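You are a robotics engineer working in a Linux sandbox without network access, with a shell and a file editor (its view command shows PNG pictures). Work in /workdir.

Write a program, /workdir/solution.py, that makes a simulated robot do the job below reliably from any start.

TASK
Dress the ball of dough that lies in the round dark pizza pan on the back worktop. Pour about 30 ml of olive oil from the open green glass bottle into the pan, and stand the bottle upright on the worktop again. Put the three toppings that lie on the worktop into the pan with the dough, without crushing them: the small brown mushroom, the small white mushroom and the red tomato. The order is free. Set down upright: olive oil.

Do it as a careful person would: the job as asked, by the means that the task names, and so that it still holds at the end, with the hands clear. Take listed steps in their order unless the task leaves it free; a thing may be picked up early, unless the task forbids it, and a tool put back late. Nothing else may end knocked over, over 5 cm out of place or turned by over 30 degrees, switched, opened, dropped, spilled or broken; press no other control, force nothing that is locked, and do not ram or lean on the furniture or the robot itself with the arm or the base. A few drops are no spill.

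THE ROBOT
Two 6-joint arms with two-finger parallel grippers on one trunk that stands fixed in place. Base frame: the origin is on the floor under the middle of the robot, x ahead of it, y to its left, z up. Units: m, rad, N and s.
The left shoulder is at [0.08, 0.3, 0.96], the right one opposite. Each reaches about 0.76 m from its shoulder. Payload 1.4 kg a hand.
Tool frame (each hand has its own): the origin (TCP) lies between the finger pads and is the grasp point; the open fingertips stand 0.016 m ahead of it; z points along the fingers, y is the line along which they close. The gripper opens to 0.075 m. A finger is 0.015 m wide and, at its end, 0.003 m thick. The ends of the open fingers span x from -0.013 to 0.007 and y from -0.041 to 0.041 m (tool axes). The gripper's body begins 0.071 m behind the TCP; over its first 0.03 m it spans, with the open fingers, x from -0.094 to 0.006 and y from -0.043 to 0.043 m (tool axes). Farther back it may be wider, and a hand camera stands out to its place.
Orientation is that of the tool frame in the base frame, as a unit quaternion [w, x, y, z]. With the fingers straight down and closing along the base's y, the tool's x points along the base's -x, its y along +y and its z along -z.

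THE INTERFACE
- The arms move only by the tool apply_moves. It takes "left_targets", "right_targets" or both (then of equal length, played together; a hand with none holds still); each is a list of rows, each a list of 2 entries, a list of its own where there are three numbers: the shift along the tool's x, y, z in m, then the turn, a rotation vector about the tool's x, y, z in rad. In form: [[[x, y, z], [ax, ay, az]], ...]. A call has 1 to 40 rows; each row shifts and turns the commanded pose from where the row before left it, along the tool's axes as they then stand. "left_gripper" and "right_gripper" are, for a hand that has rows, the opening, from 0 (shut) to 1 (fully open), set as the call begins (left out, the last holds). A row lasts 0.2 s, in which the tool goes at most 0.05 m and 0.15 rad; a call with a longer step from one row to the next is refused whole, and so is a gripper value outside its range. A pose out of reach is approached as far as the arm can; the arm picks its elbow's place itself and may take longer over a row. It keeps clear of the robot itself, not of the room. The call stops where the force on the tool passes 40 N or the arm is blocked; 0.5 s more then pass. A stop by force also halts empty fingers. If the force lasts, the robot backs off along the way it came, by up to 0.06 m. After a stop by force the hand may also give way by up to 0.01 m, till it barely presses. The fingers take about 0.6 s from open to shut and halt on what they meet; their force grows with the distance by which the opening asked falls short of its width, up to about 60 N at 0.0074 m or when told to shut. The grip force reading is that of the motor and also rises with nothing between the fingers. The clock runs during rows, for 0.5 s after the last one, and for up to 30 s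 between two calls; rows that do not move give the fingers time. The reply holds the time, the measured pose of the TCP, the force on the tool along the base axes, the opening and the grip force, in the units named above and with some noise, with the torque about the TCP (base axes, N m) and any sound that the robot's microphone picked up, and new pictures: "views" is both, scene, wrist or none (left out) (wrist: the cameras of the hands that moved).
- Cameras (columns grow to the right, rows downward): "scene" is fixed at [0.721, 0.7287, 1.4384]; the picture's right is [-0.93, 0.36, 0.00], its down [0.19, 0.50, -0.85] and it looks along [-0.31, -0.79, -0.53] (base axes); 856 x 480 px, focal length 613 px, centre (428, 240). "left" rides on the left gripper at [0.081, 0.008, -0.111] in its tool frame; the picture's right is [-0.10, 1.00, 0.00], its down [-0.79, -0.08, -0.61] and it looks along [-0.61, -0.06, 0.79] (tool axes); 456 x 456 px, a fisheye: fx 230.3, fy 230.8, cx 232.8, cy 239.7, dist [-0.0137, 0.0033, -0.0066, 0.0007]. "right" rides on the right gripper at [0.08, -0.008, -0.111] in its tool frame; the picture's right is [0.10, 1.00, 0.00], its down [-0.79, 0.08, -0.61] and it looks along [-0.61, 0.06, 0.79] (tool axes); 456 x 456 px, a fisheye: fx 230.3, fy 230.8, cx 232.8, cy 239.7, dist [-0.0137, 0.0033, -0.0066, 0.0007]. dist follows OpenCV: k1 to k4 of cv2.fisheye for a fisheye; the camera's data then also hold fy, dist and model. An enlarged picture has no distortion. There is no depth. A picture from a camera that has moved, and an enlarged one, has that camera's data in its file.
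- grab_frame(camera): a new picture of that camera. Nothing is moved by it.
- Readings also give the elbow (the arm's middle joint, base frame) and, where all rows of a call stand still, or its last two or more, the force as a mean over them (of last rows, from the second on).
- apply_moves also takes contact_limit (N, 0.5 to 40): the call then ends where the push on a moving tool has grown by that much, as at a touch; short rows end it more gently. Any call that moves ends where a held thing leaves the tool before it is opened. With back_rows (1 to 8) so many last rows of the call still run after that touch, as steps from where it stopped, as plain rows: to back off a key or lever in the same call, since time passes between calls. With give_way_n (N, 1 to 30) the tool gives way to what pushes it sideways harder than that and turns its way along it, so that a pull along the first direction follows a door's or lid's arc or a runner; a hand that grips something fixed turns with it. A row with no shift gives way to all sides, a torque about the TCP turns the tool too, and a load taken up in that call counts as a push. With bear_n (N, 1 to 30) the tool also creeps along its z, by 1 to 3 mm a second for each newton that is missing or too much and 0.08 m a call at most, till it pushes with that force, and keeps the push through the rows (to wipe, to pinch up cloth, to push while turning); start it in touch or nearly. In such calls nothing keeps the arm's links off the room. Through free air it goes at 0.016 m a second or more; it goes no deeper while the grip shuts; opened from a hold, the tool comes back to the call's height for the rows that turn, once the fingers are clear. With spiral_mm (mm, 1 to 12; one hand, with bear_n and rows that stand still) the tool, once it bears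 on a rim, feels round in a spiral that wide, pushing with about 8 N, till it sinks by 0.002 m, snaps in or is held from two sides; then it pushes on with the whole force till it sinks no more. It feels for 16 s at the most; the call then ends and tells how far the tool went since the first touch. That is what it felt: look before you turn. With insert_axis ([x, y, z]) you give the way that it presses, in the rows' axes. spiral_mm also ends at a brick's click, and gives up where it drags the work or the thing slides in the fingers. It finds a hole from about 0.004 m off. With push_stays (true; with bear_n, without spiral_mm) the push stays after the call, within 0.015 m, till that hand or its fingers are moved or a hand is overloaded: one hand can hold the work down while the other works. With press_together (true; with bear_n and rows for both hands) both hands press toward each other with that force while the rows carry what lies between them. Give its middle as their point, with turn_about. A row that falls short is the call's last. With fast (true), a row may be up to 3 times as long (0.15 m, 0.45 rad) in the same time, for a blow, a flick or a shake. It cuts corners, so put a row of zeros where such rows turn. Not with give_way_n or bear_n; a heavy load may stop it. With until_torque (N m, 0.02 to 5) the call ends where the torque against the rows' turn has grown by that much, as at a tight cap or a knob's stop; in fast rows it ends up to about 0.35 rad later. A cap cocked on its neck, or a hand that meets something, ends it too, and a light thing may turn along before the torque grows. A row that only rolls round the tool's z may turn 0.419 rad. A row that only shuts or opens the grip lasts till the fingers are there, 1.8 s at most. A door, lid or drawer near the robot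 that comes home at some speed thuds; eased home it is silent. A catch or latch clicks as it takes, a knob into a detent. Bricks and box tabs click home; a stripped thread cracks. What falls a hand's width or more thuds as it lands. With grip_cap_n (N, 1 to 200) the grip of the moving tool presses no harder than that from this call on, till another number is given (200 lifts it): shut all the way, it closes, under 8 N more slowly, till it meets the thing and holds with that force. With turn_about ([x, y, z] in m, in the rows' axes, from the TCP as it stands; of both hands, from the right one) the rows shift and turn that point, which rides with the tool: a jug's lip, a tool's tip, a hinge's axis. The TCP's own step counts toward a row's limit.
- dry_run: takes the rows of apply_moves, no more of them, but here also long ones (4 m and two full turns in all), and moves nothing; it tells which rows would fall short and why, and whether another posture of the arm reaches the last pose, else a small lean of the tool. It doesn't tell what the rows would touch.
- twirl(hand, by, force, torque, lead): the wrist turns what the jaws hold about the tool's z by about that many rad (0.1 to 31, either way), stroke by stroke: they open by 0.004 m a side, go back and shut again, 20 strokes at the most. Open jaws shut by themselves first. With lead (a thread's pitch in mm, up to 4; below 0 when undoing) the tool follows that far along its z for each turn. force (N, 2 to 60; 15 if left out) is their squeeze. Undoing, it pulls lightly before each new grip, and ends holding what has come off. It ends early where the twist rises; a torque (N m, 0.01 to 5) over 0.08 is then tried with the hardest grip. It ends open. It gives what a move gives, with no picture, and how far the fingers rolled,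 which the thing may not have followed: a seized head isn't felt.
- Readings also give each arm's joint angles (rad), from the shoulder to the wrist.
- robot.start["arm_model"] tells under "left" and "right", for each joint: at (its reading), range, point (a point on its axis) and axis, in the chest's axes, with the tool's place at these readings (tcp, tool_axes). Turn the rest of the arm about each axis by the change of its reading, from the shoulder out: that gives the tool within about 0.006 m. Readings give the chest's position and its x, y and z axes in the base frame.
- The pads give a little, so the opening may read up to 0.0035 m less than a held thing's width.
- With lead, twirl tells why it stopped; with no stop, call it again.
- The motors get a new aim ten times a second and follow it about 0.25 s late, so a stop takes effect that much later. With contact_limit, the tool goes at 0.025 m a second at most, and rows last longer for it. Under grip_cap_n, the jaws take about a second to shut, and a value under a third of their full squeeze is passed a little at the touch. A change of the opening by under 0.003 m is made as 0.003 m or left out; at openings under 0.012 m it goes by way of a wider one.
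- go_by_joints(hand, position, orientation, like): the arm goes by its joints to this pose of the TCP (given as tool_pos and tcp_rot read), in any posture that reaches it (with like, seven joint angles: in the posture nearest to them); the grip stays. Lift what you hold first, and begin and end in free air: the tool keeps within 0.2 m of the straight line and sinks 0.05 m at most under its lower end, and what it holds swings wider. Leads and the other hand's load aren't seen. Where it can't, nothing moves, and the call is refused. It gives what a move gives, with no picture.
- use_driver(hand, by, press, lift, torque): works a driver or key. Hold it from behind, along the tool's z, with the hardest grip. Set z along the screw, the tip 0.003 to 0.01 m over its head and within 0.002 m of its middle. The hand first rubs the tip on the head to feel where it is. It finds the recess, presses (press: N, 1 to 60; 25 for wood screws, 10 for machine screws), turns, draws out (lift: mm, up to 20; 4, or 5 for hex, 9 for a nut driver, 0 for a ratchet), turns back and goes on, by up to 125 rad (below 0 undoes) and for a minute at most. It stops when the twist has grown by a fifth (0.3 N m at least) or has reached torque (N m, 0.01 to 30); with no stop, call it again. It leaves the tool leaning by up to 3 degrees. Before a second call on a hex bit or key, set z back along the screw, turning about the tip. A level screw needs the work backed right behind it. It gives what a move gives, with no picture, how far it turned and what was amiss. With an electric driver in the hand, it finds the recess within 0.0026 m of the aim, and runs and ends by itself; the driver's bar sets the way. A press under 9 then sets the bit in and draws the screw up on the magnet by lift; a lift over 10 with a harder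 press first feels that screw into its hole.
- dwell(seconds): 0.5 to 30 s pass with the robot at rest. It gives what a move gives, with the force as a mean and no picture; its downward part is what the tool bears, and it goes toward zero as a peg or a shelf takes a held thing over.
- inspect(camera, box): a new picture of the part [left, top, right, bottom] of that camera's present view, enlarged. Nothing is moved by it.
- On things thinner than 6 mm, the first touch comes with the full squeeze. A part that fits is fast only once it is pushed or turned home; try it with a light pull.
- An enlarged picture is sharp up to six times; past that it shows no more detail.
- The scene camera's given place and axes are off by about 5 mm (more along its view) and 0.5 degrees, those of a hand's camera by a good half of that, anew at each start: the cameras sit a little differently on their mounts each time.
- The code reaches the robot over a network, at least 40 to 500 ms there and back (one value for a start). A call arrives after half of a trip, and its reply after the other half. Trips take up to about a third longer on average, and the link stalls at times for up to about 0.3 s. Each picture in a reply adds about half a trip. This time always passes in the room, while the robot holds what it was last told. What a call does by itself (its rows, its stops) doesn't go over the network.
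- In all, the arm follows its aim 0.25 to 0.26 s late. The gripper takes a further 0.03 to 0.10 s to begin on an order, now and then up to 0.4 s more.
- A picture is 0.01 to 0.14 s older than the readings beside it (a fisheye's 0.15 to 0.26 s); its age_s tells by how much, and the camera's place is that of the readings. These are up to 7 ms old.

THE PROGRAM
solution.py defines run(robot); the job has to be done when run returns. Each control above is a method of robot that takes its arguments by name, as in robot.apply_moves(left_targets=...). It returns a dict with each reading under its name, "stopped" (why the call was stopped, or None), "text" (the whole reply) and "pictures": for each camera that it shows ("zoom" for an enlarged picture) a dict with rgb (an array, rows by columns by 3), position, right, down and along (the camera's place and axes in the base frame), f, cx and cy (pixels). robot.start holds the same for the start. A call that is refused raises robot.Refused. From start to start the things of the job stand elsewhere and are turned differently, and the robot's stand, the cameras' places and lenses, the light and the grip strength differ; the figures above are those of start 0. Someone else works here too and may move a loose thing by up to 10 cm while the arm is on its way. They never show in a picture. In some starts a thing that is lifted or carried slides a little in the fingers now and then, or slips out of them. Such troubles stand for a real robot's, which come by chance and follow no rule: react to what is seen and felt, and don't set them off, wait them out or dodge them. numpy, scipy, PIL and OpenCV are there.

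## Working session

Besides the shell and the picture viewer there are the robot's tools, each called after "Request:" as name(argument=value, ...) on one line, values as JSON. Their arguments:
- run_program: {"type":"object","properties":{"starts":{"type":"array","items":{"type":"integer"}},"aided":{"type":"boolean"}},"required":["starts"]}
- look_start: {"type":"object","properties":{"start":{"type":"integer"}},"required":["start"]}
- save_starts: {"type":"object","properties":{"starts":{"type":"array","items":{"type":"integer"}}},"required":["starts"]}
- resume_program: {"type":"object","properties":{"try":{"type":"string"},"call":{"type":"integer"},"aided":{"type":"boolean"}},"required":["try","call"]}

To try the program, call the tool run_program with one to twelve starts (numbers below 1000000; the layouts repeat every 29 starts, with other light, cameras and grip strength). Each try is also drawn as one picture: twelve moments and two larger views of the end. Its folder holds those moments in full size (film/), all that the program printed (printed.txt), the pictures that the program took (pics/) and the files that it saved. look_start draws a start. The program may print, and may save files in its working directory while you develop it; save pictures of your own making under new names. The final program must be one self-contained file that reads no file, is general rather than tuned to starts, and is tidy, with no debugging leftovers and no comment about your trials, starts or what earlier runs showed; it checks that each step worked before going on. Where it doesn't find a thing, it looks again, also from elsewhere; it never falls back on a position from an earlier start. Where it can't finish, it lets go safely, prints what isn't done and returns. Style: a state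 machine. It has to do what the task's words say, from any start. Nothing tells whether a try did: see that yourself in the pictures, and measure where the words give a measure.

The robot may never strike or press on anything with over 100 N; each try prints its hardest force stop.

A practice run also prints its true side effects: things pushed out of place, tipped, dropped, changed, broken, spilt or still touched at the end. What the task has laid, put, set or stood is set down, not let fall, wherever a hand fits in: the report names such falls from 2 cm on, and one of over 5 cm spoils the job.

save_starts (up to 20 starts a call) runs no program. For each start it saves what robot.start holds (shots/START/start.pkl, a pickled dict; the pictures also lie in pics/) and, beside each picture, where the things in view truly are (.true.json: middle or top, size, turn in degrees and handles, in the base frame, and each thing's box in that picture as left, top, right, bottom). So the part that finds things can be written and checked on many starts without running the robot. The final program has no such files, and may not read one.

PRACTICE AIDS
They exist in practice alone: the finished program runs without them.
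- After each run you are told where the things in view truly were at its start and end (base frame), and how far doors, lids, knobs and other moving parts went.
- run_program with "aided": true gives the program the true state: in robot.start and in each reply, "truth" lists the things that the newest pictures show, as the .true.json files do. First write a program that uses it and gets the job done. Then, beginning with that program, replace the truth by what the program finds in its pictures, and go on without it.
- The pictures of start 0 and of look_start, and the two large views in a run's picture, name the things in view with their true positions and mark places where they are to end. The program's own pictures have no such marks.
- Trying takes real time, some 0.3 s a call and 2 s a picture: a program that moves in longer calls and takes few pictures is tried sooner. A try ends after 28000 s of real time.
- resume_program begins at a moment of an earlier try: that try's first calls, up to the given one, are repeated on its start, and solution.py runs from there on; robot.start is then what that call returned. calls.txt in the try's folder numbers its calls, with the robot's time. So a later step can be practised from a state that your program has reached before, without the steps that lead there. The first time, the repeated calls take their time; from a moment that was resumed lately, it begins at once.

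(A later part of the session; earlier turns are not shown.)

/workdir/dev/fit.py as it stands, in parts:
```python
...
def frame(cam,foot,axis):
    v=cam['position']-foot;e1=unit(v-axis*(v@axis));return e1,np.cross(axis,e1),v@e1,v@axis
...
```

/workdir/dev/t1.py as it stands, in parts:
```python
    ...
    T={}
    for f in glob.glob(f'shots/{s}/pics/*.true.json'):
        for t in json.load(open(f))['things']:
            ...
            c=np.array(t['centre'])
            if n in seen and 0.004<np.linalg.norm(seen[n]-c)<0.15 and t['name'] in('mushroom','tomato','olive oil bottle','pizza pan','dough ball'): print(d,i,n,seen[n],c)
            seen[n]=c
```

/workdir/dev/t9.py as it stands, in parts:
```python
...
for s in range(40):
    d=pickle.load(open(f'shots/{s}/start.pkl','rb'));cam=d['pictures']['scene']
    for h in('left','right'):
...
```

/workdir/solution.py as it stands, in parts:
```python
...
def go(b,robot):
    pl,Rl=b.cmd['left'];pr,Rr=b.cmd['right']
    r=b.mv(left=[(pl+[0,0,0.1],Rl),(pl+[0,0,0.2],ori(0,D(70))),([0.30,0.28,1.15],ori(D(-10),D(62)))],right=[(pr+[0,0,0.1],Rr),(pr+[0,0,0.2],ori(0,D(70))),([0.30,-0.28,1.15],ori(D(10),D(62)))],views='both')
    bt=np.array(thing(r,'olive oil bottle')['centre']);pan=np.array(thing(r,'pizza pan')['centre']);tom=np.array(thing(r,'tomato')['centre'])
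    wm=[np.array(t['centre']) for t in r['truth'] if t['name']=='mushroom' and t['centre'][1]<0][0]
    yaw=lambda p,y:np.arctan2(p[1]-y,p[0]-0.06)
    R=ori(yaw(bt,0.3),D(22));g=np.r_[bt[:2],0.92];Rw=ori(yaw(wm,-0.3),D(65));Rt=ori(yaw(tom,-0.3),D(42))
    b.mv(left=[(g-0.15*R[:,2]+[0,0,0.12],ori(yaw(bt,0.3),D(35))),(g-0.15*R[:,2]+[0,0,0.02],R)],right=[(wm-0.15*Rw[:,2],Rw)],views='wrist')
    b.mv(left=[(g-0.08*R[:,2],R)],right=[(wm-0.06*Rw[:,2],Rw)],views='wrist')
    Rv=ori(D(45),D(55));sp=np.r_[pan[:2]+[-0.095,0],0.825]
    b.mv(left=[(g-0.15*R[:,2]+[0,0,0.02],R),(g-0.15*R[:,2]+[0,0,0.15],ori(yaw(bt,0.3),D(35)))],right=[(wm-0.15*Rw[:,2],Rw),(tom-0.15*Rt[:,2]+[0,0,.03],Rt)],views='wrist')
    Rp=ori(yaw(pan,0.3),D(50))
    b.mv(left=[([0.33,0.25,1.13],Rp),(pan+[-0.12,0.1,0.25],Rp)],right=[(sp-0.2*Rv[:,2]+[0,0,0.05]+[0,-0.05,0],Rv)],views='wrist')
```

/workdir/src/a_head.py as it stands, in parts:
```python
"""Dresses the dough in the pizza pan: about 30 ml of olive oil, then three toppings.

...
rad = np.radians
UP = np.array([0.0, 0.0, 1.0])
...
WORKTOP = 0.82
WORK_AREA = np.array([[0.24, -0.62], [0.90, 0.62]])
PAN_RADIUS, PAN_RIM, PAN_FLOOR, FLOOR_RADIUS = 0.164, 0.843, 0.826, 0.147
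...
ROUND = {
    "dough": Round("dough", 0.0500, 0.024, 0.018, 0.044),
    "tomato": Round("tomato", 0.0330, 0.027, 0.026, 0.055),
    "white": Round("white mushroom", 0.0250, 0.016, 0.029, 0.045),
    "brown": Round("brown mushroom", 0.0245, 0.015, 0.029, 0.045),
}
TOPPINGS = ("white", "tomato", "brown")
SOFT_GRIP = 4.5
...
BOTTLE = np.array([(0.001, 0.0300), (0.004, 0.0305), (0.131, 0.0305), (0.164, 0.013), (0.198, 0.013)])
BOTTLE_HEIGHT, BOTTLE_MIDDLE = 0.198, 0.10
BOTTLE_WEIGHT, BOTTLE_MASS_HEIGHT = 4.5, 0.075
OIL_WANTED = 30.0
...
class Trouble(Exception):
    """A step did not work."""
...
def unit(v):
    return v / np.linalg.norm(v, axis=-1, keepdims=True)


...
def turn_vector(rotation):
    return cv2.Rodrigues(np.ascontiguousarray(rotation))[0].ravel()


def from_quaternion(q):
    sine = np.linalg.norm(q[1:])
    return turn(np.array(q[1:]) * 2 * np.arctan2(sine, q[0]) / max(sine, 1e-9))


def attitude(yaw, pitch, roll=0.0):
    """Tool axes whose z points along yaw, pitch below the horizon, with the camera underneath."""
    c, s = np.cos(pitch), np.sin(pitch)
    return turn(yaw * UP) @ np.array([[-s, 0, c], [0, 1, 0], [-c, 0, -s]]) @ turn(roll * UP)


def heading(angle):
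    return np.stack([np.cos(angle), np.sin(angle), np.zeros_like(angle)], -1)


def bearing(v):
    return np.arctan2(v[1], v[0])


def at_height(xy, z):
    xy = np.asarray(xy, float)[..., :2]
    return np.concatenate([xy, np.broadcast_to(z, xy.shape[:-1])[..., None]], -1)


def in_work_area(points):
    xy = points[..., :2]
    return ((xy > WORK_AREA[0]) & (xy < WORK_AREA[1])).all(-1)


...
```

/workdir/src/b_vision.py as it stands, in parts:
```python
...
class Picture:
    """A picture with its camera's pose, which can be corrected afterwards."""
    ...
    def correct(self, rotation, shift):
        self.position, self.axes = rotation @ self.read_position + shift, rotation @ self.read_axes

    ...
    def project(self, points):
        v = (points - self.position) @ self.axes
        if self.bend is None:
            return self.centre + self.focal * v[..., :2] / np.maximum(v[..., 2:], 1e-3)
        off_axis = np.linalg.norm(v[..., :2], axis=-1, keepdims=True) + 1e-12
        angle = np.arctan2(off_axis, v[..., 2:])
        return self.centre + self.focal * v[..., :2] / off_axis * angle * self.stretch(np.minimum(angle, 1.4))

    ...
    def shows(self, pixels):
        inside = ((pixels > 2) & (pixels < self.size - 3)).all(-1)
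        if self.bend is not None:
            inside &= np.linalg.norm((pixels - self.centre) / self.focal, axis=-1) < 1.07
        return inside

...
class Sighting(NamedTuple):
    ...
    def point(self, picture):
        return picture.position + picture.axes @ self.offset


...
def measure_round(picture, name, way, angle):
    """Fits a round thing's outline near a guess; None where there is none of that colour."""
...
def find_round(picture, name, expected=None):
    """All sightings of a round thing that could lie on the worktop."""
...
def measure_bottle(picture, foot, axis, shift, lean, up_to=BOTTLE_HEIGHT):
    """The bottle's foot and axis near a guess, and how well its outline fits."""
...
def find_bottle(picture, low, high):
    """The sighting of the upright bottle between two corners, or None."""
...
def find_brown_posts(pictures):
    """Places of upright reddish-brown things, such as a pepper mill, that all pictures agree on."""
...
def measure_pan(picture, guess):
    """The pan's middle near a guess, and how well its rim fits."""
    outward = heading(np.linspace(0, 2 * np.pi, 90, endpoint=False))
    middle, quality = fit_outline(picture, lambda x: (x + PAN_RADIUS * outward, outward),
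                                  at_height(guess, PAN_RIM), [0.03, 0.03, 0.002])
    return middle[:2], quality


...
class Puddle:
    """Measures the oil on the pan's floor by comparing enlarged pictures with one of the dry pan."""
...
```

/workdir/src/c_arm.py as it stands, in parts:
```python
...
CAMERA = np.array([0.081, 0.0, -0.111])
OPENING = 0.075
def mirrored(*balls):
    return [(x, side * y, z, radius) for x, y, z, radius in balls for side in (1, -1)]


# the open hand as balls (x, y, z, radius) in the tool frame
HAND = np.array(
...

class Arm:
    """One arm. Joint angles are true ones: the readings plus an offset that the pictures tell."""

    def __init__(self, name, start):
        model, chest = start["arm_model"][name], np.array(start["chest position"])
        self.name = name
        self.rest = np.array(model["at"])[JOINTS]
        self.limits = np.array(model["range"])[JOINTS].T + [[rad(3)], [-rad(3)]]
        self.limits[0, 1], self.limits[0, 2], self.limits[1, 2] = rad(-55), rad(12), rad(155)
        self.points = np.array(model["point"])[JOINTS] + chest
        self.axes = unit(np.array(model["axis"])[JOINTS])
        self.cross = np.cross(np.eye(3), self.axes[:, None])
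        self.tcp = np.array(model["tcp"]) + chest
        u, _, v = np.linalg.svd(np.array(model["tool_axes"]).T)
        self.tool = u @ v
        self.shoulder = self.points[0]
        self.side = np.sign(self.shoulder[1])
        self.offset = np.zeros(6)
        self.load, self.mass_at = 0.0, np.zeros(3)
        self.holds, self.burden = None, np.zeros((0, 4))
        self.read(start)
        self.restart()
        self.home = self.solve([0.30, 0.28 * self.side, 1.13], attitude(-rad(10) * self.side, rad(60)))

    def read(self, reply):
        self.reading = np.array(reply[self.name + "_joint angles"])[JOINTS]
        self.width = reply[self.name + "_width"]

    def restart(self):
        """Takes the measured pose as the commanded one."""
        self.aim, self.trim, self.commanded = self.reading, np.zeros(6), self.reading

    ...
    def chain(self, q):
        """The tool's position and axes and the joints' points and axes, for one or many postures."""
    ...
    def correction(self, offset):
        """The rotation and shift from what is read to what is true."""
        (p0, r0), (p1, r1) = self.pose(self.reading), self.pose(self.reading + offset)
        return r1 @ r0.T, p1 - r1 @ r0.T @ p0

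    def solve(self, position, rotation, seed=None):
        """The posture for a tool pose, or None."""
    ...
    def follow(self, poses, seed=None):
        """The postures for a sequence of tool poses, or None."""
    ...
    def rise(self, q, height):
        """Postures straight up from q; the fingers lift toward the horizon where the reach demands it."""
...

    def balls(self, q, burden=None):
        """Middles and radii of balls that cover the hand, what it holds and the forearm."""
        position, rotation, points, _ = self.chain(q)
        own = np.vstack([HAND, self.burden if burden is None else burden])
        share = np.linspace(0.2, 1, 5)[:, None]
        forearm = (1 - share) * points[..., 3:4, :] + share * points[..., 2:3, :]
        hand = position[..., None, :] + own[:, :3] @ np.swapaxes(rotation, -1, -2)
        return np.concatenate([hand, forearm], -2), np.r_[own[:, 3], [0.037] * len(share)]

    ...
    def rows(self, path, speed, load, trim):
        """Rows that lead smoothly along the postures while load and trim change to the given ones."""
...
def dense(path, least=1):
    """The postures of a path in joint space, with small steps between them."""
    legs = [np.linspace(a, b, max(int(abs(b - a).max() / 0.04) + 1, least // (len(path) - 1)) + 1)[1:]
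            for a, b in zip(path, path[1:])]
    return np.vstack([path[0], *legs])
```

```bash
cd /workdir; python3 - <<'E'
import re
s=open('src/a_head.py').read()
s=re.sub(r'def from_quaternion.*?\n\n\n','',s,flags=re.S);open('src/a_head.py','w').write(s)
s=open('src/c_arm.py').read()
a=s.index('# the open hand as balls');b=s.index('class Arm:')
s=s[:a]+'''# balls (x, y, z, radius) in the tool frame that cover the open fingers and the rest of the hand
FINGERS = np.array(mirrored((-0.003, 0.038, 0.009, 0.007), (-0.006, 0.036, -0.012, 0.010),
                            (-0.010, 0.034, -0.032, 0.014), (-0.014, 0.030, -0.056, 0.018),
                            (-0.045, 0.030, -0.058, 0.016)))
HAND = np.array(mirrored((-0.018, 0.022, -0.092, 0.027), (-0.070, 0.022, -0.092, 0.027), (0.088, 0.008, -0.120, 0.017))
                + [(0.015, 0, -0.125, 0.012), (0.05, 0, -0.123, 0.012), (-0.044, 0, -0.135, 0.033),
                   (-0.044, 0, -0.185, 0.035), (-0.044, 0, -0.24, 0.042), (-0.11, 0, -0.165, 0.042)])


def gripping(width, *held):
    """Balls for the fingers when they are that far apart, and for what they hold."""
    fingers = FINGERS.copy()
    fingers[:, 1] -= np.sign(fingers[:, 1]) * (OPENING - min(width, OPENING)) / 2
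    return np.vstack([fingers, *held])


'''+s[b:]
s=s.replace("self.holds, self.burden = None, np.zeros((0, 4))","self.holds, self.grip = None, FINGERS")
s=s.replace('''    def balls(self, q, burden=None):
        """Middles and radii of balls that cover the hand, what it holds and the forearm."""
        position, rotation, points, _ = self.chain(q)
        own = np.vstack([HAND, self.burden if burden is None else burden])''','''    def balls(self, q, grip):
        """Middles and radii of balls that cover the grip, the hand and the forearm, in this order."""
        position, rotation, points, _ = self.chain(q)
        own = np.vstack([grip, HAND])''')
open('src/c_arm.py','w').write(s)
E
cat > src/d_map.py <<'E'
# ------------------------------------------------------------------ the map

OFFSET_SPREAD = rad([1.5, 2.0, 2.0, 4.0, 3.0, 4.0])
OFFSET_DRIFT = rad([0.3, 0.4, 0.4, 0.8, 0.6, 0.8])  # over a long move


class Map:
    """Where the things are. One Kalman filter holds their places and the arms' joint offsets."""

    def __init__(self, arms):
        self.arms = arms
        self.slot = {arm.name: slice(6 * i, 6 * i + 6) for i, arm in enumerate(arms)}
        self.slot.update({name: slice(12 + 2 * i, 14 + 2 * i) for i, name in enumerate([*ROUND, "bottle"])})
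        self.state = np.zeros(22)
        self.covariance = np.diag(np.r_[OFFSET_SPREAD, OFFSET_SPREAD, np.ones(10)] ** 2)
        self.last_look = {arm.name: arm.reading for arm in arms}
        self.known, self.pan, self.posts = set(), None, []

    def place(self, name):
        return self.state[self.slot[name]].copy()

    def in_pan(self, place):
        return self.pan is not None and np.linalg.norm(place[:2] - self.pan) < FLOOR_RADIUS

    def middle(self, name, place=None):
        place = self.place(name) if place is None else place
        ground = PAN_FLOOR if name == "dough" or self.in_pan(place) else WORKTOP
        return at_height(place, ground + (BOTTLE_MIDDLE if name == "bottle" else ROUND[name].middle))

    def put(self, name, place, spread):
        """Notes that a thing is now about there."""
        self.state, self.covariance = self.moved(name, place, spread)
        self.known.add(name)

    def moved(self, name, place, spread):
        state, covariance, slot = self.state.copy(), self.covariance.copy(), self.slot[name]
        covariance[slot], covariance[:, slot] = 0, 0
        state[slot], covariance[slot, slot] = place[:2], spread ** 2 * np.eye(2)
        return state, covariance

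    def weigh(self, arm, picture, name, sighting, anew):
        """How surprising a sighting is, and the filter's state after it."""
        prior, covariance = self.moved(name, sighting.point(picture), 0.3) if anew else (self.state, self.covariance)
        state, slopes = prior, np.zeros((3, len(prior)))
        slopes[:2, self.slot[name]] = np.eye(2)
        for _ in range(3):
            middle = self.middle(name, state[self.slot[name]])
            if arm:
                offset = state[self.slot[arm.name]]
                picture.correct(*arm.correction(offset))
                points, axes = arm.chain(arm.reading + offset)[2:]
                slopes[:, self.slot[arm.name]] = np.cross(middle - points, axes).T
            view = sighting.point(picture) - picture.position
            along = np.outer(view, view)
            across = sighting.across if arm else sighting.across + 0.012
            noise = sighting.along ** 2 * along + across ** 2 * (view @ view * np.eye(3) - along)
            miss = sighting.point(picture) - middle + slopes @ (state - prior)
            weight = np.linalg.inv(slopes @ covariance @ slopes.T + noise + 0.001 ** 2 * np.eye(3))
            gain = covariance @ slopes.T @ weight
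            state = prior + gain @ miss
        if arm:
            picture.correct(*arm.correction(arm.offset))
        return miss @ weight @ miss, state, covariance - gain @ slopes @ covariance

    def take(self, arm, picture, name, sightings):
        """Takes the sighting that fits best, as the thing in its place or else as the thing moved."""
        for anew, limit in ((False, 20), (True, 10))[name not in self.known:]:
            results = [self.weigh(arm, picture, name, sighting, anew) for sighting in sightings]
            results = [r for r in results if r[0] < limit and self.plausible(name, r[1][self.slot[name]])]
            if results:
                _, self.state, self.covariance = min(results, key=lambda result: result[0])
                self.known.add(name)
                for each in self.arms:
                    each.offset = self.state[self.slot[each.name]]
                if arm:
                    picture.correct(*arm.correction(arm.offset))
                return True
        return False

    def plausible(self, name, place):
        return in_work_area(place) and (name not in self.known or np.linalg.norm(place - self.place(name)) < 0.16)

    def absorb(self, arm, picture):
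        """Updates the map from a picture (of the scene camera without an arm); returns the round things seen."""
        drift = np.r_[np.zeros(12), np.full(10, 0.0007)]
        if arm:
            travel = np.linalg.norm(arm.reading - self.last_look[arm.name])
            drift[self.slot[arm.name]] = OFFSET_DRIFT * np.clip(travel, 0.15, 1)
            self.last_look[arm.name] = arm.reading
            picture.correct(*arm.correction(arm.offset))
        self.covariance = self.covariance + np.diag(drift ** 2)
        seen = set()
        for name in ROUND:
            if all(each.holds != name for each in self.arms):
                expected = self.middle(name) if name in self.known else None
                if self.take(arm, picture, name, find_round(picture, name, expected)):
                    seen.add(name)
        return seen

    def absorb_bottle(self, arm, picture):
        near = "bottle" in self.known
        low, high = (self.place("bottle") - 0.13, self.place("bottle") + 0.13) if near else WORK_AREA
        sighting = find_bottle(picture, low, high)
        return sighting is not None and self.take(arm, picture, "bottle", [sighting])

    def absorb_pan(self, picture):
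        middle, quality = measure_pan(picture, self.place("dough"))
        if quality > 0.3:
            self.pan = middle
        return quality > 0.3

    def obstacles(self, without):
        """Upright cylinders (x, y, radius, top) round all that stands on the worktop."""
        cylinders = [(*post, 0.028, WORKTOP + 0.15) for post in self.posts]
        for name in self.known - {without} - {arm.holds for arm in self.arms}:
            x, y, z = self.middle(name)
            if name == "bottle":
                cylinders += [(x, y, 0.031, WORKTOP + 0.15), (x, y, 0.017, WORKTOP + BOTTLE_HEIGHT)]
            else:
                thing = ROUND[name]
                top = z - thing.middle + thing.top
                cylinders += [(x, y, thing.radius, (z + top) / 2), (x, y, 0.8 * thing.radius, top)]
        return np.array(cylinders).reshape(-1, 4)

    def clearance(self, arm, postures, grip=None, without=None):
        """The least gap between the arm and anything else, in each posture."""
        grip = arm.grip if grip is None else grip
        middles, radii = arm.balls(np.asarray(postures), grip)
        cylinders = self.obstacles(without)
        beside = np.linalg.norm(middles[..., None, :2] - cylinders[:, :2], axis=-1) - cylinders[:, 2]
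        above = middles[..., 2:] - cylinders[:, 3]
        if self.pan is not None:
            from_wall = abs(np.linalg.norm(middles[..., None, :2] - self.pan, axis=-1) - PAN_RADIUS + 0.005) - 0.006
            beside, above = np.dstack([beside, from_wall]), np.dstack([above, middles[..., 2:] - PAN_RIM])
        gaps = np.hypot(np.maximum(beside, 0), np.maximum(above, 0)) + np.minimum(np.maximum(beside, above), 0)
        # the fingers and what they hold are meant to come close to the worktop
        ground = middles[..., 2:] - WORKTOP + 0.025 * (np.arange(len(radii)) < len(grip))[:, None]
        other = self.arms[arm is self.arms[0]]
        other_middles, other_radii = other.balls(other.q, other.grip)
        apart = np.linalg.norm(middles[..., None, :] - other_middles, axis=-1) - other_radii - 0.01
        return (np.dstack([gaps, ground, apart]).min(-1) - radii).min(-1)


# ------------------------------------------------------------------ planning

ROOMY = 0.03
STANDOFFS = (0.09, 0.045, 0.0)
LIFT = 0.055
SPOT_BEARINGS = {"white": rad(-70), "tomato": rad(-160), "brown": rad(100)}


def lifted(position, rotation, height=LIFT):
    """A pose above the given one, drawn back a little to spare a stretched arm."""
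    return position + height * (UP - 0.25 * at_height(rotation[:, 2], 0.0)), rotation


def backed(position, rotation, distance):
    return position - distance * rotation[:, 2], rotation


def best_of(options):
    return max(options, key=lambda option: option[0], default=None)


def plan_route(world, arm, goal):
    """Postures that lead to goal with room to spare, over things if need be."""
    def options():
        yield [goal]
        for height in (0.04, 0.09, 0.15, 0.22):
            up, down = arm.rise(arm.q, height), arm.rise(goal, height)[::-1]
            yield up + [goal]
            yield down + [goal]
            yield up + down + [goal]
            if arm.holds != "bottle":
                yield up + [arm.home] + down + [goal]

    rated = []
    for path in options():
        postures = dense([arm.q] + path)
        gaps, positions = world.clearance(arm, postures), arm.pose(postures)[0]
        wanted = np.minimum(*(gaps[end] + 0.2 * np.linalg.norm(positions - positions[end], axis=1) for end in (0, -1)))
        rated.append(((gaps - np.minimum(wanted, ROOMY)).min(), gaps.min() - min(gaps[0], 0.006), path))
        if rated[-1][0] > -0.003:
            return path
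    _, spare, path = best_of(rated)
    if spare < -0.003:
        raise Trouble("there is no free way")
    return path


def plan_spot(world, arm, name, pitch, held):
    """The score and tool pose for setting down a topping, held at that point of the tool, beside the dough."""
    thing, options = ROUND[name], []
    grip = gripping(2 * thing.radius + 0.012)
    others = [other for other in world.known & set(ROUND) if other != name]
    for angle in rad(np.arange(0, 360, 15)):
        spot = at_height(world.pan + 0.1 * heading(angle)[:2], PAN_FLOOR + thing.middle)
        room = min(np.linalg.norm(spot[:2] - world.place(other)) - ROUND[other].radius - thing.radius
                   + 0.015 * (other == "dough") for other in others)
        for swing in rad([0, 20, -20]) if room > 0.015 else []:
            rotation = attitude(bearing(spot - arm.shoulder) + swing, pitch)
            pose = spot - rotation @ held, rotation
            path = arm.follow([lifted(*pose), pose, backed(*pose, 0.05)])
            if path is not None:
                gap = min(world.clearance(arm, dense(path), grip, without=name).min(), 0.018)
                options.append((gap + 0.5 * min(room - ROOMY, 0) - 0.004 * abs(swing)
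                                + 0.002 * (np.cos(angle - SPOT_BEARINGS[name]) - 1), pose))
    return best_of(options)


def plan_topping_grasp(world, name):
    """The arm and tool axes with which a topping is best taken and set down again."""
    middle, options = world.middle(name), []
    for arm in sorted(world.arms, key=lambda arm: np.linalg.norm(middle - arm.shoulder)):
        for pitch in rad([58, 51, 66, 45, 40, 35]):
            grasps = []
            for swing in rad([0, 15, -15, 30, -30, 45, -45, 60, -60]):
                pose = middle, attitude(bearing(middle - arm.shoulder) + swing, pitch)
                path = arm.follow([backed(*pose, STANDOFFS[0]), pose, lifted(*pose)])
                if path is not None:
                    gap = min(world.clearance(arm, dense(path), FINGERS, without=name).min(), 0.025)
                    from_outside = swing * arm.side < 0
                    grasps.append((gap - abs(swing) * (0.008 if from_outside else 0.004), gap, pose[1]))
            if grasps and best_of(grasps)[1] > 0.003:
                score, _, rotation = best_of(grasps)
                spot = plan_spot(world, arm, name, pitch, np.zeros(3))
                options.append((score + (spot[0] if spot else -0.01) - 0.006 * abs(pitch - rad(55)), arm, rotation))
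                if options[-1][0] > 0.038:
                    return arm, rotation
        if options and best_of(options)[0] > 0.02:
            break
    if not options:
        raise Trouble(f"the {ROUND[name].label} cannot be reached")
    return best_of(options)[1:]


def bottle_grasp_pose(world, rotation, height):
    return at_height(world.place("bottle") + 0.008 * unit(rotation[:2, 2]), WORKTOP + height), rotation


def plan_bottle_grasp(world, arm):
    """The tool axes and the height for taking the bottle from the side."""
    options = []
    for height, pitch, dislike in ((0.095, rad(21), 0.0), (0.102, rad(24), 0.002), (0.110, rad(27), 0.005)):
        for swing in rad([0, 12, -12, 24, -24, 36, -36]):
            rotation = attitude(bearing(world.middle("bottle") - arm.shoulder) + swing, pitch)
            pose = bottle_grasp_pose(world, rotation, height)
            path = arm.follow([backed(*pose, STANDOFFS[0]), pose, lifted(*pose)])
            if path is not None:
                gap = min(world.clearance(arm, dense(path), FINGERS, without="bottle").min(), 0.025)
                if gap > 0.003:
                    options.append((gap - dislike - 0.008 * abs(swing), rotation, height))
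    if not options:
        raise Trouble("the bottle cannot be reached")
    return best_of(options)[1:]


def plan_pour_spot(world, arm):
    """Where the oil is to land: on the pan's floor near the robot, well clear of the dough and the wall."""
    angles = rad(180 + arm.side * np.array([25, 10, 40, -5, 55, -20]))
    spots = world.pan + 0.098 * heading(angles)[:, :2]
    return spots[np.argmax(np.minimum(np.linalg.norm(spots - world.place("dough"), axis=1), 0.09))]


def plan_pour(world, arm, spot, foot, axis):
    """Postures that roll the held bottle, a step at a time, from upright until its mouth is low over the spot."""
    mouth, grasp_pitch, options = foot + BOTTLE_HEIGHT * axis, np.arctan2(-axis[2], -axis[0]), []
    rolls = rad(np.r_[0:64:8, 64:106:1.4])
    for swing in rad([15, 5, 25, -5, 35]):
        yaw, poses = bearing(at_height(spot, 0.0) - arm.shoulder) + arm.side * swing, []
        for roll in rolls:
            pitch = np.interp(roll, rad([0, 64]), [grasp_pitch, rad(14)])
            rotation = attitude(yaw, pitch, arm.side * roll)
            rising = (rotation @ axis)[2]
            height = WORKTOP + 0.08 + BOTTLE_HEIGHT * max(rising, 0) + 0.031 * np.sqrt(1 - min(rising ** 2, 1))
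            short = 0.08 * max(1 - roll / rad(56), 0) * heading(yaw + arm.side * rad(70))
            poses.append((at_height(spot, height) + short - rotation @ mouth, rotation))
        path = arm.follow(poses, arm.q)
        if path is not None:
            options.append((min(world.clearance(arm, path).min(), 0.025) - 0.002 * len(options), path))
    if not options or best_of(options)[0] < 0.003:
        raise Trouble("there is no room to pour")
    return best_of(options)[1], int(np.searchsorted(rolls, rad(63)))


def plan_view(world, arm, target, views):
    """The first posture with room to spare in which the camera sees target from (yaw, elevation, distance)."""
    for yaw, elevation, distance in views:
        rotation = attitude(yaw, elevation + rad(5))
        eye = target - distance * attitude(yaw, elevation)[:, 2]
        q = arm.solve(eye - rotation @ CAMERA, rotation)
        if q is not None and world.clearance(arm, [q])[0] > ROOMY:
            return q
    raise Trouble("there is no place to look from")


E
cat > src/e_job.py <<'E'
# ------------------------------------------------------------------ the robot

STILL = [[0.0, 0.0, 0.0], [0.0, 0.0, 0.0]]


class Body:
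    """Moves the arms and takes pictures."""

    def __init__(self, robot):
        self.robot = robot
        self.arms = Arm("left", robot.start), Arm("right", robot.start)
        self.world = Map(self.arms)
        self.time = 0.0

    def note(self, reply):
        self.time = reply["time_s"]
        for arm in self.arms:
            arm.read(reply)

    def play(self, arm, rows, **options):
        for first in range(0, len(rows), 40):
            try:
                reply = self.robot.apply_moves(**{arm.name + "_targets": rows[first:first + 40]}, **options)
            except self.robot.Refused as refusal:
                arm.restart()
                raise Trouble(f"a move was refused: {refusal}")
            self.note(reply)
            if reply["stopped"] or "out of reach" in reply["text"]:
                arm.restart()
                raise Trouble(reply["stopped"] or f"the {arm.name} hand fell short")

    def move(self, arm, path, speed=1.0, load=None, trim=None, rest=1):
        load, trim = arm.load if load is None else load, arm.trim if trim is None else trim
        self.play(arm, arm.rows(path, speed, load, trim) + [STILL] * rest)

    def straight(self, arm, pose, **options):
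        """Moves the tool to a pose near by in a straight line."""
        start = arm.pose(arm.q)[0]
        path = arm.follow([((start + pose[0]) / 2, pose[1]), pose], arm.q)
        if path is None:
            raise Trouble(f"the {arm.name} hand cannot get there")
        self.move(arm, path, **options)

    def travel(self, arm, goal, **options):
        self.move(arm, plan_route(self.world, arm, goal), trim=np.zeros(6), **options)

    def travel_to(self, arm, pose, **options):
        goal = arm.solve(*pose)
        if goal is None:
            raise Trouble(f"the {arm.name} hand cannot get there")
        self.travel(arm, goal, **options)

    def settle(self, arm, tolerance, tries=3):
        """Makes up for what the soft joints fall short by."""
        for _ in range(tries):
            (p0, r0), (p1, r1) = arm.pose(), arm.pose(arm.q)
            if max(np.linalg.norm(p1 - p0), 0.1 * np.linalg.norm(turn_vector(r0.T @ r1))) < tolerance:
                return
            self.move(arm, [arm.q], trim=arm.trim + np.clip(0.8 * (arm.aim - arm.reading), -0.03, 0.03))

    def fingers(self, arm, width, force=200, rest=3):
        self.play(arm, [STILL] * rest, grip_cap_n=force, **{arm.name + "_gripper": float(min(width / OPENING, 1))})

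    def wait(self, seconds):
        self.note(self.robot.dwell(seconds=seconds))

    def picture(self, arm):
        picture = Picture(self.robot.grab_frame(camera=arm.name)["pictures"][arm.name])
        picture.correct(*arm.correction(arm.offset))
        return picture

    def look(self, arm):
        """A new picture, with which the map is updated, and the round things that it shows."""
        picture = self.picture(arm)
        return picture, self.world.absorb(arm, picture)

    def enlarged(self, arm, box):
        picture = Picture(self.robot.inspect(camera=arm.name, box=box)["pictures"]["zoom"])
        picture.correct(*arm.correction(arm.offset))
        return picture


# ------------------------------------------------------------------ the state machine

class Job:
    """Each state is a method that does one step, checks it and returns the next state."""
    TRIES = 6

    def __init__(self, robot):
        self.body = Body(robot)
        self.world = self.body.world
        self.pourer, self.watcher = self.body.arms
        self.arm = self.target = None
        self.tries = dict.fromkeys(["bottle", *TOPPINGS], 0)
        self.troubles = 0
        self.oil, self.oil_done, self.bottle_stands = 0.0, False, True
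        self.checked = False

    def run(self):
        state = self.raise_hands
        while state:
            try:
                state = state()
            except Trouble as trouble:
                print(f"{state.__name__}: {trouble}")
                self.troubles += 1
                state = self.recover if self.troubles < 20 else None
        self.report()

    # ---- looking and choosing

    def raise_hands(self):
        for arm in self.body.arms:
            self.body.move(arm, arm.rise(arm.q, max(1.12 - arm.pose()[0][2], 0.01)) + [arm.home], speed=0.8)
        return self.survey

    def survey(self):
        """Finds everything afresh from the home postures, and from elsewhere what is missing then."""
        body, world = self.body, self.world
        self.go_home()
        pictures = {arm: body.look(arm) for arm in body.arms}
        seen = set().union(*(names for _, names in pictures.values()))
        for arm, (picture, _) in pictures.items():
            picture.correct(*arm.correction(arm.offset))
            if "dough" in seen and world.absorb_pan(picture):
                seen.add("pan")
            if "bottle" not in seen and world.absorb_bottle(arm, picture):
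                seen.add("bottle")
        world.posts = find_brown_posts([picture for picture, _ in pictures.values()])
        self.seen = seen
        return self.choose

    def go_home(self):
        for arm in self.body.arms:
            if abs(arm.q - arm.home).max() > 0.15:
                self.body.travel(arm, arm.home + arm.offset, rest=2)

    def undone(self):
        toppings = [name for name in TOPPINGS if not (name in self.world.known and self.world.in_pan(self.world.place(name)))]
        return ["bottle"] * (not self.oil_done) + toppings

    def choose(self):
        for name in self.undone():
            if self.tries[name] < self.TRIES and name in self.world.known and self.world.pan is not None:
                self.target, self.checked = name, False
                self.tries[name] += 1
                return self.watch_pan if name == "bottle" else self.take_topping
        if self.checked:
            return None
        self.checked = True
        return self.survey

    def approach(self, arm, grasp_pose, find):
        """Brings the open hand to the target in stages, looking at each; False if the target has been moved."""
        body, world = self.body, self.world
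        planned = world.place(self.target)
        body.travel_to(arm, backed(*grasp_pose(), STANDOFFS[0]), rest=2)
        for standoff in STANDOFFS[1:] + (None,):
            if not find():
                raise Trouble(f"the {self.target} is not where it was")
            if np.linalg.norm(world.place(self.target) - planned) > 0.025:
                return False
            if standoff is not None:
                body.straight(arm, backed(*grasp_pose(), standoff), speed=0.5, rest=2)
                body.settle(arm, 0.003)
        if np.linalg.norm(grasp_pose()[0] - arm.pose()[0]) > 0.004:
            body.straight(arm, grasp_pose(), speed=0.5)
            body.settle(arm, 0.003)
        return True

    def withdraw(self, arm, distance):
        """Draws the open hand back along its fingers, as far as it can up to distance."""
        pose = arm.pose(arm.q)
        for way in np.arange(distance, 0.02, -0.015):
            path = arm.follow([backed(*pose, way / 2), backed(*pose, way)], arm.q)
            if path is not None:
                return self.body.move(arm, path, speed=0.5, rest=2)

    # ---- the oil

    def watch_pan(self):
        """Brings the free hand's camera to where it sees the oil land."""
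        body, world, arm = self.body, self.world, self.watcher
        self.spot = plan_pour_spot(world, self.pourer)
        views = [(-arm.side * rad(yaw), rad(elevation), distance) for elevation in (52, 46, 40)
                 for distance in (0.38, 0.33) for yaw in (50, 62, 38)]
        body.travel(arm, plan_view(world, arm, at_height(self.spot, PAN_FLOOR), views), rest=2)
        return self.carry_bottle if self.pourer.holds else self.take_bottle

    def take_bottle(self):
        body, world, arm = self.body, self.world, self.pourer
        self.arm = arm
        rotation, height = plan_bottle_grasp(world, arm)

        def find():
            picture, _ = body.look(arm)
            return world.absorb_bottle(arm, picture) or self.close_to_bottle(arm)

        if not self.approach(arm, lambda: bottle_grasp_pose(world, rotation, height), find):
            self.withdraw(arm, 0.05)
            return self.choose
        body.fingers(arm, 0, rest=5)
        if not 0.054 < arm.width < 0.066:
            raise Trouble("the fingers did not close on the bottle")
        position, rotation = arm.pose()
        self.stand, self.stand_yaw = at_height(world.place("bottle"), WORKTOP), bearing(rotation[:, 2])
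        self.stand_trim = arm.trim
        self.hold_bottle((self.stand - position) @ rotation * [1, 0, 1], UP @ rotation)
        self.first_foot = self.foot
        body.straight(arm, (position + 0.012 * UP, rotation), speed=0.25, load=BOTTLE_WEIGHT)
        body.straight(arm, lifted(position, rotation, 0.07), speed=0.3, rest=2)
        self.check_bottle()
        return self.carry_bottle

    def close_to_bottle(self, arm):
        return np.linalg.norm(arm.pose()[0][:2] - self.world.place("bottle")) < 0.06

    def hold_bottle(self, foot, axis):
        """Notes how the bottle sits in the tool frame."""
        arm, self.foot, self.axis = self.pourer, foot, axis
        heights = np.array([0.018, 0.05, 0.08, 0.11, 0.135, 0.165, 0.187])
        balls = np.c_[foot + heights[:, None] * axis, np.interp(heights, *BOTTLE.T) + 0.002]
        arm.holds, arm.grip, arm.mass_at = "bottle", gripping(arm.width, balls), foot + BOTTLE_MASS_HEIGHT * axis

    def check_bottle(self):
        """Makes sure that the bottle is still held, and follows it if it has slid."""
        arm = self.pourer
        if arm.width < 0.054:
            raise Trouble("the bottle has slipped")
        position, rotation = arm.pose()
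        foot, axis, quality = measure_bottle(self.body.picture(arm), position + rotation @ self.foot,
                                             rotation @ self.axis, 0.008, 0.05, up_to=0.085)
        foot, axis = (foot - position) @ rotation, axis @ rotation
        self.measured = foot, axis, quality
        if quality > 0.35 and np.linalg.norm(foot - self.foot) > 0.006:
            self.hold_bottle(foot, axis)

    def carry_bottle(self):
        body, world, arm = self.body, self.world, self.pourer
        picture, seen = body.look(self.watcher)
        if "dough" not in seen or not world.absorb_pan(picture):
            raise Trouble("the pan is not in sight")
        if np.linalg.norm(plan_pour_spot(world, arm) - self.spot) > 0.02:
            return self.watch_pan
        self.spot = plan_pour_spot(world, arm)
        around = at_height(self.spot, PAN_FLOOR) + 0.115 * heading(np.linspace(0, 2 * np.pi, 16))
        pixels = np.clip(picture.project(around), 0, picture.size - 1)
        self.box = [int(n) for n in (*pixels.min(0), *pixels.max(0))]
        self.tilts, first = plan_pour(world, arm, self.spot, self.foot, self.axis)
        body.travel(arm, self.tilts[0], speed=0.5)
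        body.settle(arm, 0.008)
        self.check_bottle()
        self.tilts, first = plan_pour(world, arm, self.spot, self.foot, self.axis)
        body.move(arm, self.tilts[:first + 1], speed=0.6)
        body.settle(arm, 0.008)
        self.step = first
        return self.start_flow

    def oil_in_pan(self):
        self.last_view = self.body.enlarged(self.watcher, self.box)
        return self.oil + self.puddle.volume(self.last_view)

    def start_flow(self):
        """Tips the bottle in small steps until the first oil lies in the pan."""
        body, arm = self.body, self.pourer
        views = [body.enlarged(self.watcher, self.box)]
        while self.step + 1 < len(self.tilts):
            self.puddle = Puddle(self.world.pan, self.spot, views[max(len(views) - 2, 0)])
            self.step += 1
            body.move(arm, [self.tilts[self.step]], rest=2)
            if self.oil_in_pan() > self.oil + 0.2:
                return self.dose
            views.append(self.last_view)
        self.oil_done = True
        raise Trouble("no oil came")

    def roll(self, angle, rest):
        arm = self.pourer
        q = arm.q - arm.side * angle * np.eye(6)[5]
        if abs(q[5] - arm.offset[5]) > arm.limits[1, 5]:
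            raise Trouble("the bottle cannot be tipped any farther")
        self.body.move(arm, [q], rest=rest)

    def dose(self):
        """Keeps a thin stream going, stops short, lets the puddle spread, and tops it up if need be."""
        body = self.body
        volume = self.oil_in_pan()
        for _ in range(5):
            rate, goal = 1.0, volume + 0.8 * (OIL_WANTED - volume)
            while volume + 1.5 * rate < goal:
                wanted = np.clip((goal - volume) / 6, 0.7, 2.0)
                before, began = volume, body.time
                self.roll(rad(np.clip(0.25 * (wanted - rate), -0.6, 0.35)), rest=3)
                volume = self.oil_in_pan()
                rate = max(volume - before, 0) / (body.time - began)
            self.roll(rad(-7), rest=1)
            body.wait(8)
            volume = self.oil_in_pan()
            if volume > OIL_WANTED - 2:
                break
            self.roll(rad(7), rest=3)
        self.oil, self.oil_done = volume, True
        return self.stand_bottle

    def stand_bottle(self):
        """Rights the bottle over the pan, carries it back and sets it down where it stood."""
        body, arm = self.body, self.pourer
        if self.step is not None:
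            body.move(arm, self.tilts[:self.step][:-4][::-1], speed=0.6, rest=2)
            self.step = None
        self.check_bottle()

        def standing(height):
            rotation = attitude(self.stand_yaw, np.arctan2(-self.axis[2], -self.axis[0]))
            return self.stand + height * UP - rotation @ self.foot, rotation

        body.travel_to(arm, lifted(*standing(0.0), 0.06), speed=0.5)
        body.settle(arm, 0.006)
        self.check_bottle()
        body.straight(arm, standing(0.015), speed=0.4)
        body.settle(arm, 0.004)
        body.straight(arm, standing(-0.002), speed=0.2, load=0.0, trim=self.stand_trim, rest=2)
        return self.release_bottle

    def release_bottle(self):
        body, world, arm = self.body, self.world, self.pourer
        body.fingers(arm, 0.066)
        body.fingers(arm, OPENING)
        arm.holds, arm.grip = None, FINGERS
        world.put("bottle", self.stand, 0.01)
        self.withdraw(arm, STANDOFFS[0])
        self.bottle_stands = world.absorb_bottle(arm, body.look(arm)[0])
        self.go_home()
        return self.choose

    # ---- the toppings

    def take_topping(self):
        body, world, name = self.body, self.world, self.target
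        arm, rotation = plan_topping_grasp(world, name)
        self.arm, thing = arm, ROUND[name]
        self.clear_way_for(arm)
        if not self.approach(arm, lambda: (world.middle(name), rotation), lambda: name in body.look(arm)[1]):
            self.withdraw(arm, 0.05)
            return self.choose
        body.fingers(arm, 0, force=SOFT_GRIP, rest=7)
        if not thing.radius < arm.width < 0.071:
            raise Trouble(f"the fingers did not close on the {thing.label}")
        position, rotation = arm.pose()
        self.pitch = np.arcsin(-rotation[2, 2])
        self.hold_topping((world.middle(name) - position) @ rotation * [1, 0, 1])
        body.straight(arm, lifted(position, rotation), speed=0.4, rest=2)
        self.check_topping()
        return self.place_topping

    def clear_way_for(self, arm):
        other = self.body.arms[arm is self.body.arms[0]]
        if abs(other.q - other.home).max() > 0.15:
            self.body.travel(other, other.home + other.offset)

    def hold_topping(self, held):
        arm, self.held = self.arm, held
        arm.holds, arm.grip = self.target, gripping(arm.width, np.r_[held, ROUND[self.target].radius])

    def check_topping(self):
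        """Makes sure that the topping is still held, follows it if it has slid, and returns the picture."""
        arm, thing = self.arm, ROUND[self.target]
        if arm.width < thing.radius:
            raise Trouble(f"the {thing.label} has slipped")
        picture, seen = self.body.look(arm)
        position, rotation = arm.pose()
        view = position + rotation @ self.held - picture.position
        sighting = measure_round(picture, self.target, unit(view), thing.radius / np.linalg.norm(view))
        self.measured = sighting and (sighting.point(picture) - position) @ rotation
        if sighting is not None and np.linalg.norm(self.measured - self.held) > 0.005:
            self.hold_topping(self.measured * [1, 0, 1])
        return picture, seen

    def place_topping(self):
        body, world, arm, name = self.body, self.world, self.arm, self.target
        spots = [(plan_spot(world, arm, name, self.pitch + change, self.held), change) for change in rad([0, -7, 7, -14, 14])]
        spot = best_of([(spot[0] - 0.04 * abs(change), spot[1]) for spot, change in spots if spot and spot[0] > -0.005])
        if spot is None:
            raise Trouble("there is no room in the pan")
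        position, rotation = spot[1]
        from_pan, dough = position + rotation @ self.held - at_height(world.pan, 0.0), world.place("dough")
        body.travel_to(arm, lifted(position, rotation), speed=0.6, rest=2)
        picture, seen = self.check_topping()
        shift = at_height(world.place("dough") - dough, 0.0)
        if np.linalg.norm(shift) > 0.02:
            world.absorb_pan(picture)
            return self.place_topping
        middle = at_height(world.pan, 0.0) + from_pan + shift
        body.straight(arm, (middle + 0.014 * UP - rotation @ self.held, rotation), speed=0.4, rest=2)
        body.settle(arm, 0.003)
        self.check_topping()
        body.straight(arm, (middle - rotation @ self.held, rotation), speed=0.3)
        body.settle(arm, 0.003, tries=2)
        body.fingers(arm, arm.width + 0.014, force=SOFT_GRIP, rest=4)
        arm.holds, arm.grip = None, gripping(arm.width)
        world.put(name, middle, 0.01)
        self.withdraw(arm, 0.08)
        body.fingers(arm, OPENING, rest=1)
        arm.grip = FINGERS
        body.look(arm)
        return self.choose

    # ---- when something has gone wrong

    def recover(self):
        body, arm = self.body, self.arm
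        if arm is None:
            return self.survey
        if arm.holds == "bottle" and arm.width > 0.054:
            return self.stand_bottle
        if arm.holds:
            self.world.put(arm.holds, arm.pose()[0], 0.03)
        arm.holds, arm.grip, arm.load = None, FINGERS, 0.0
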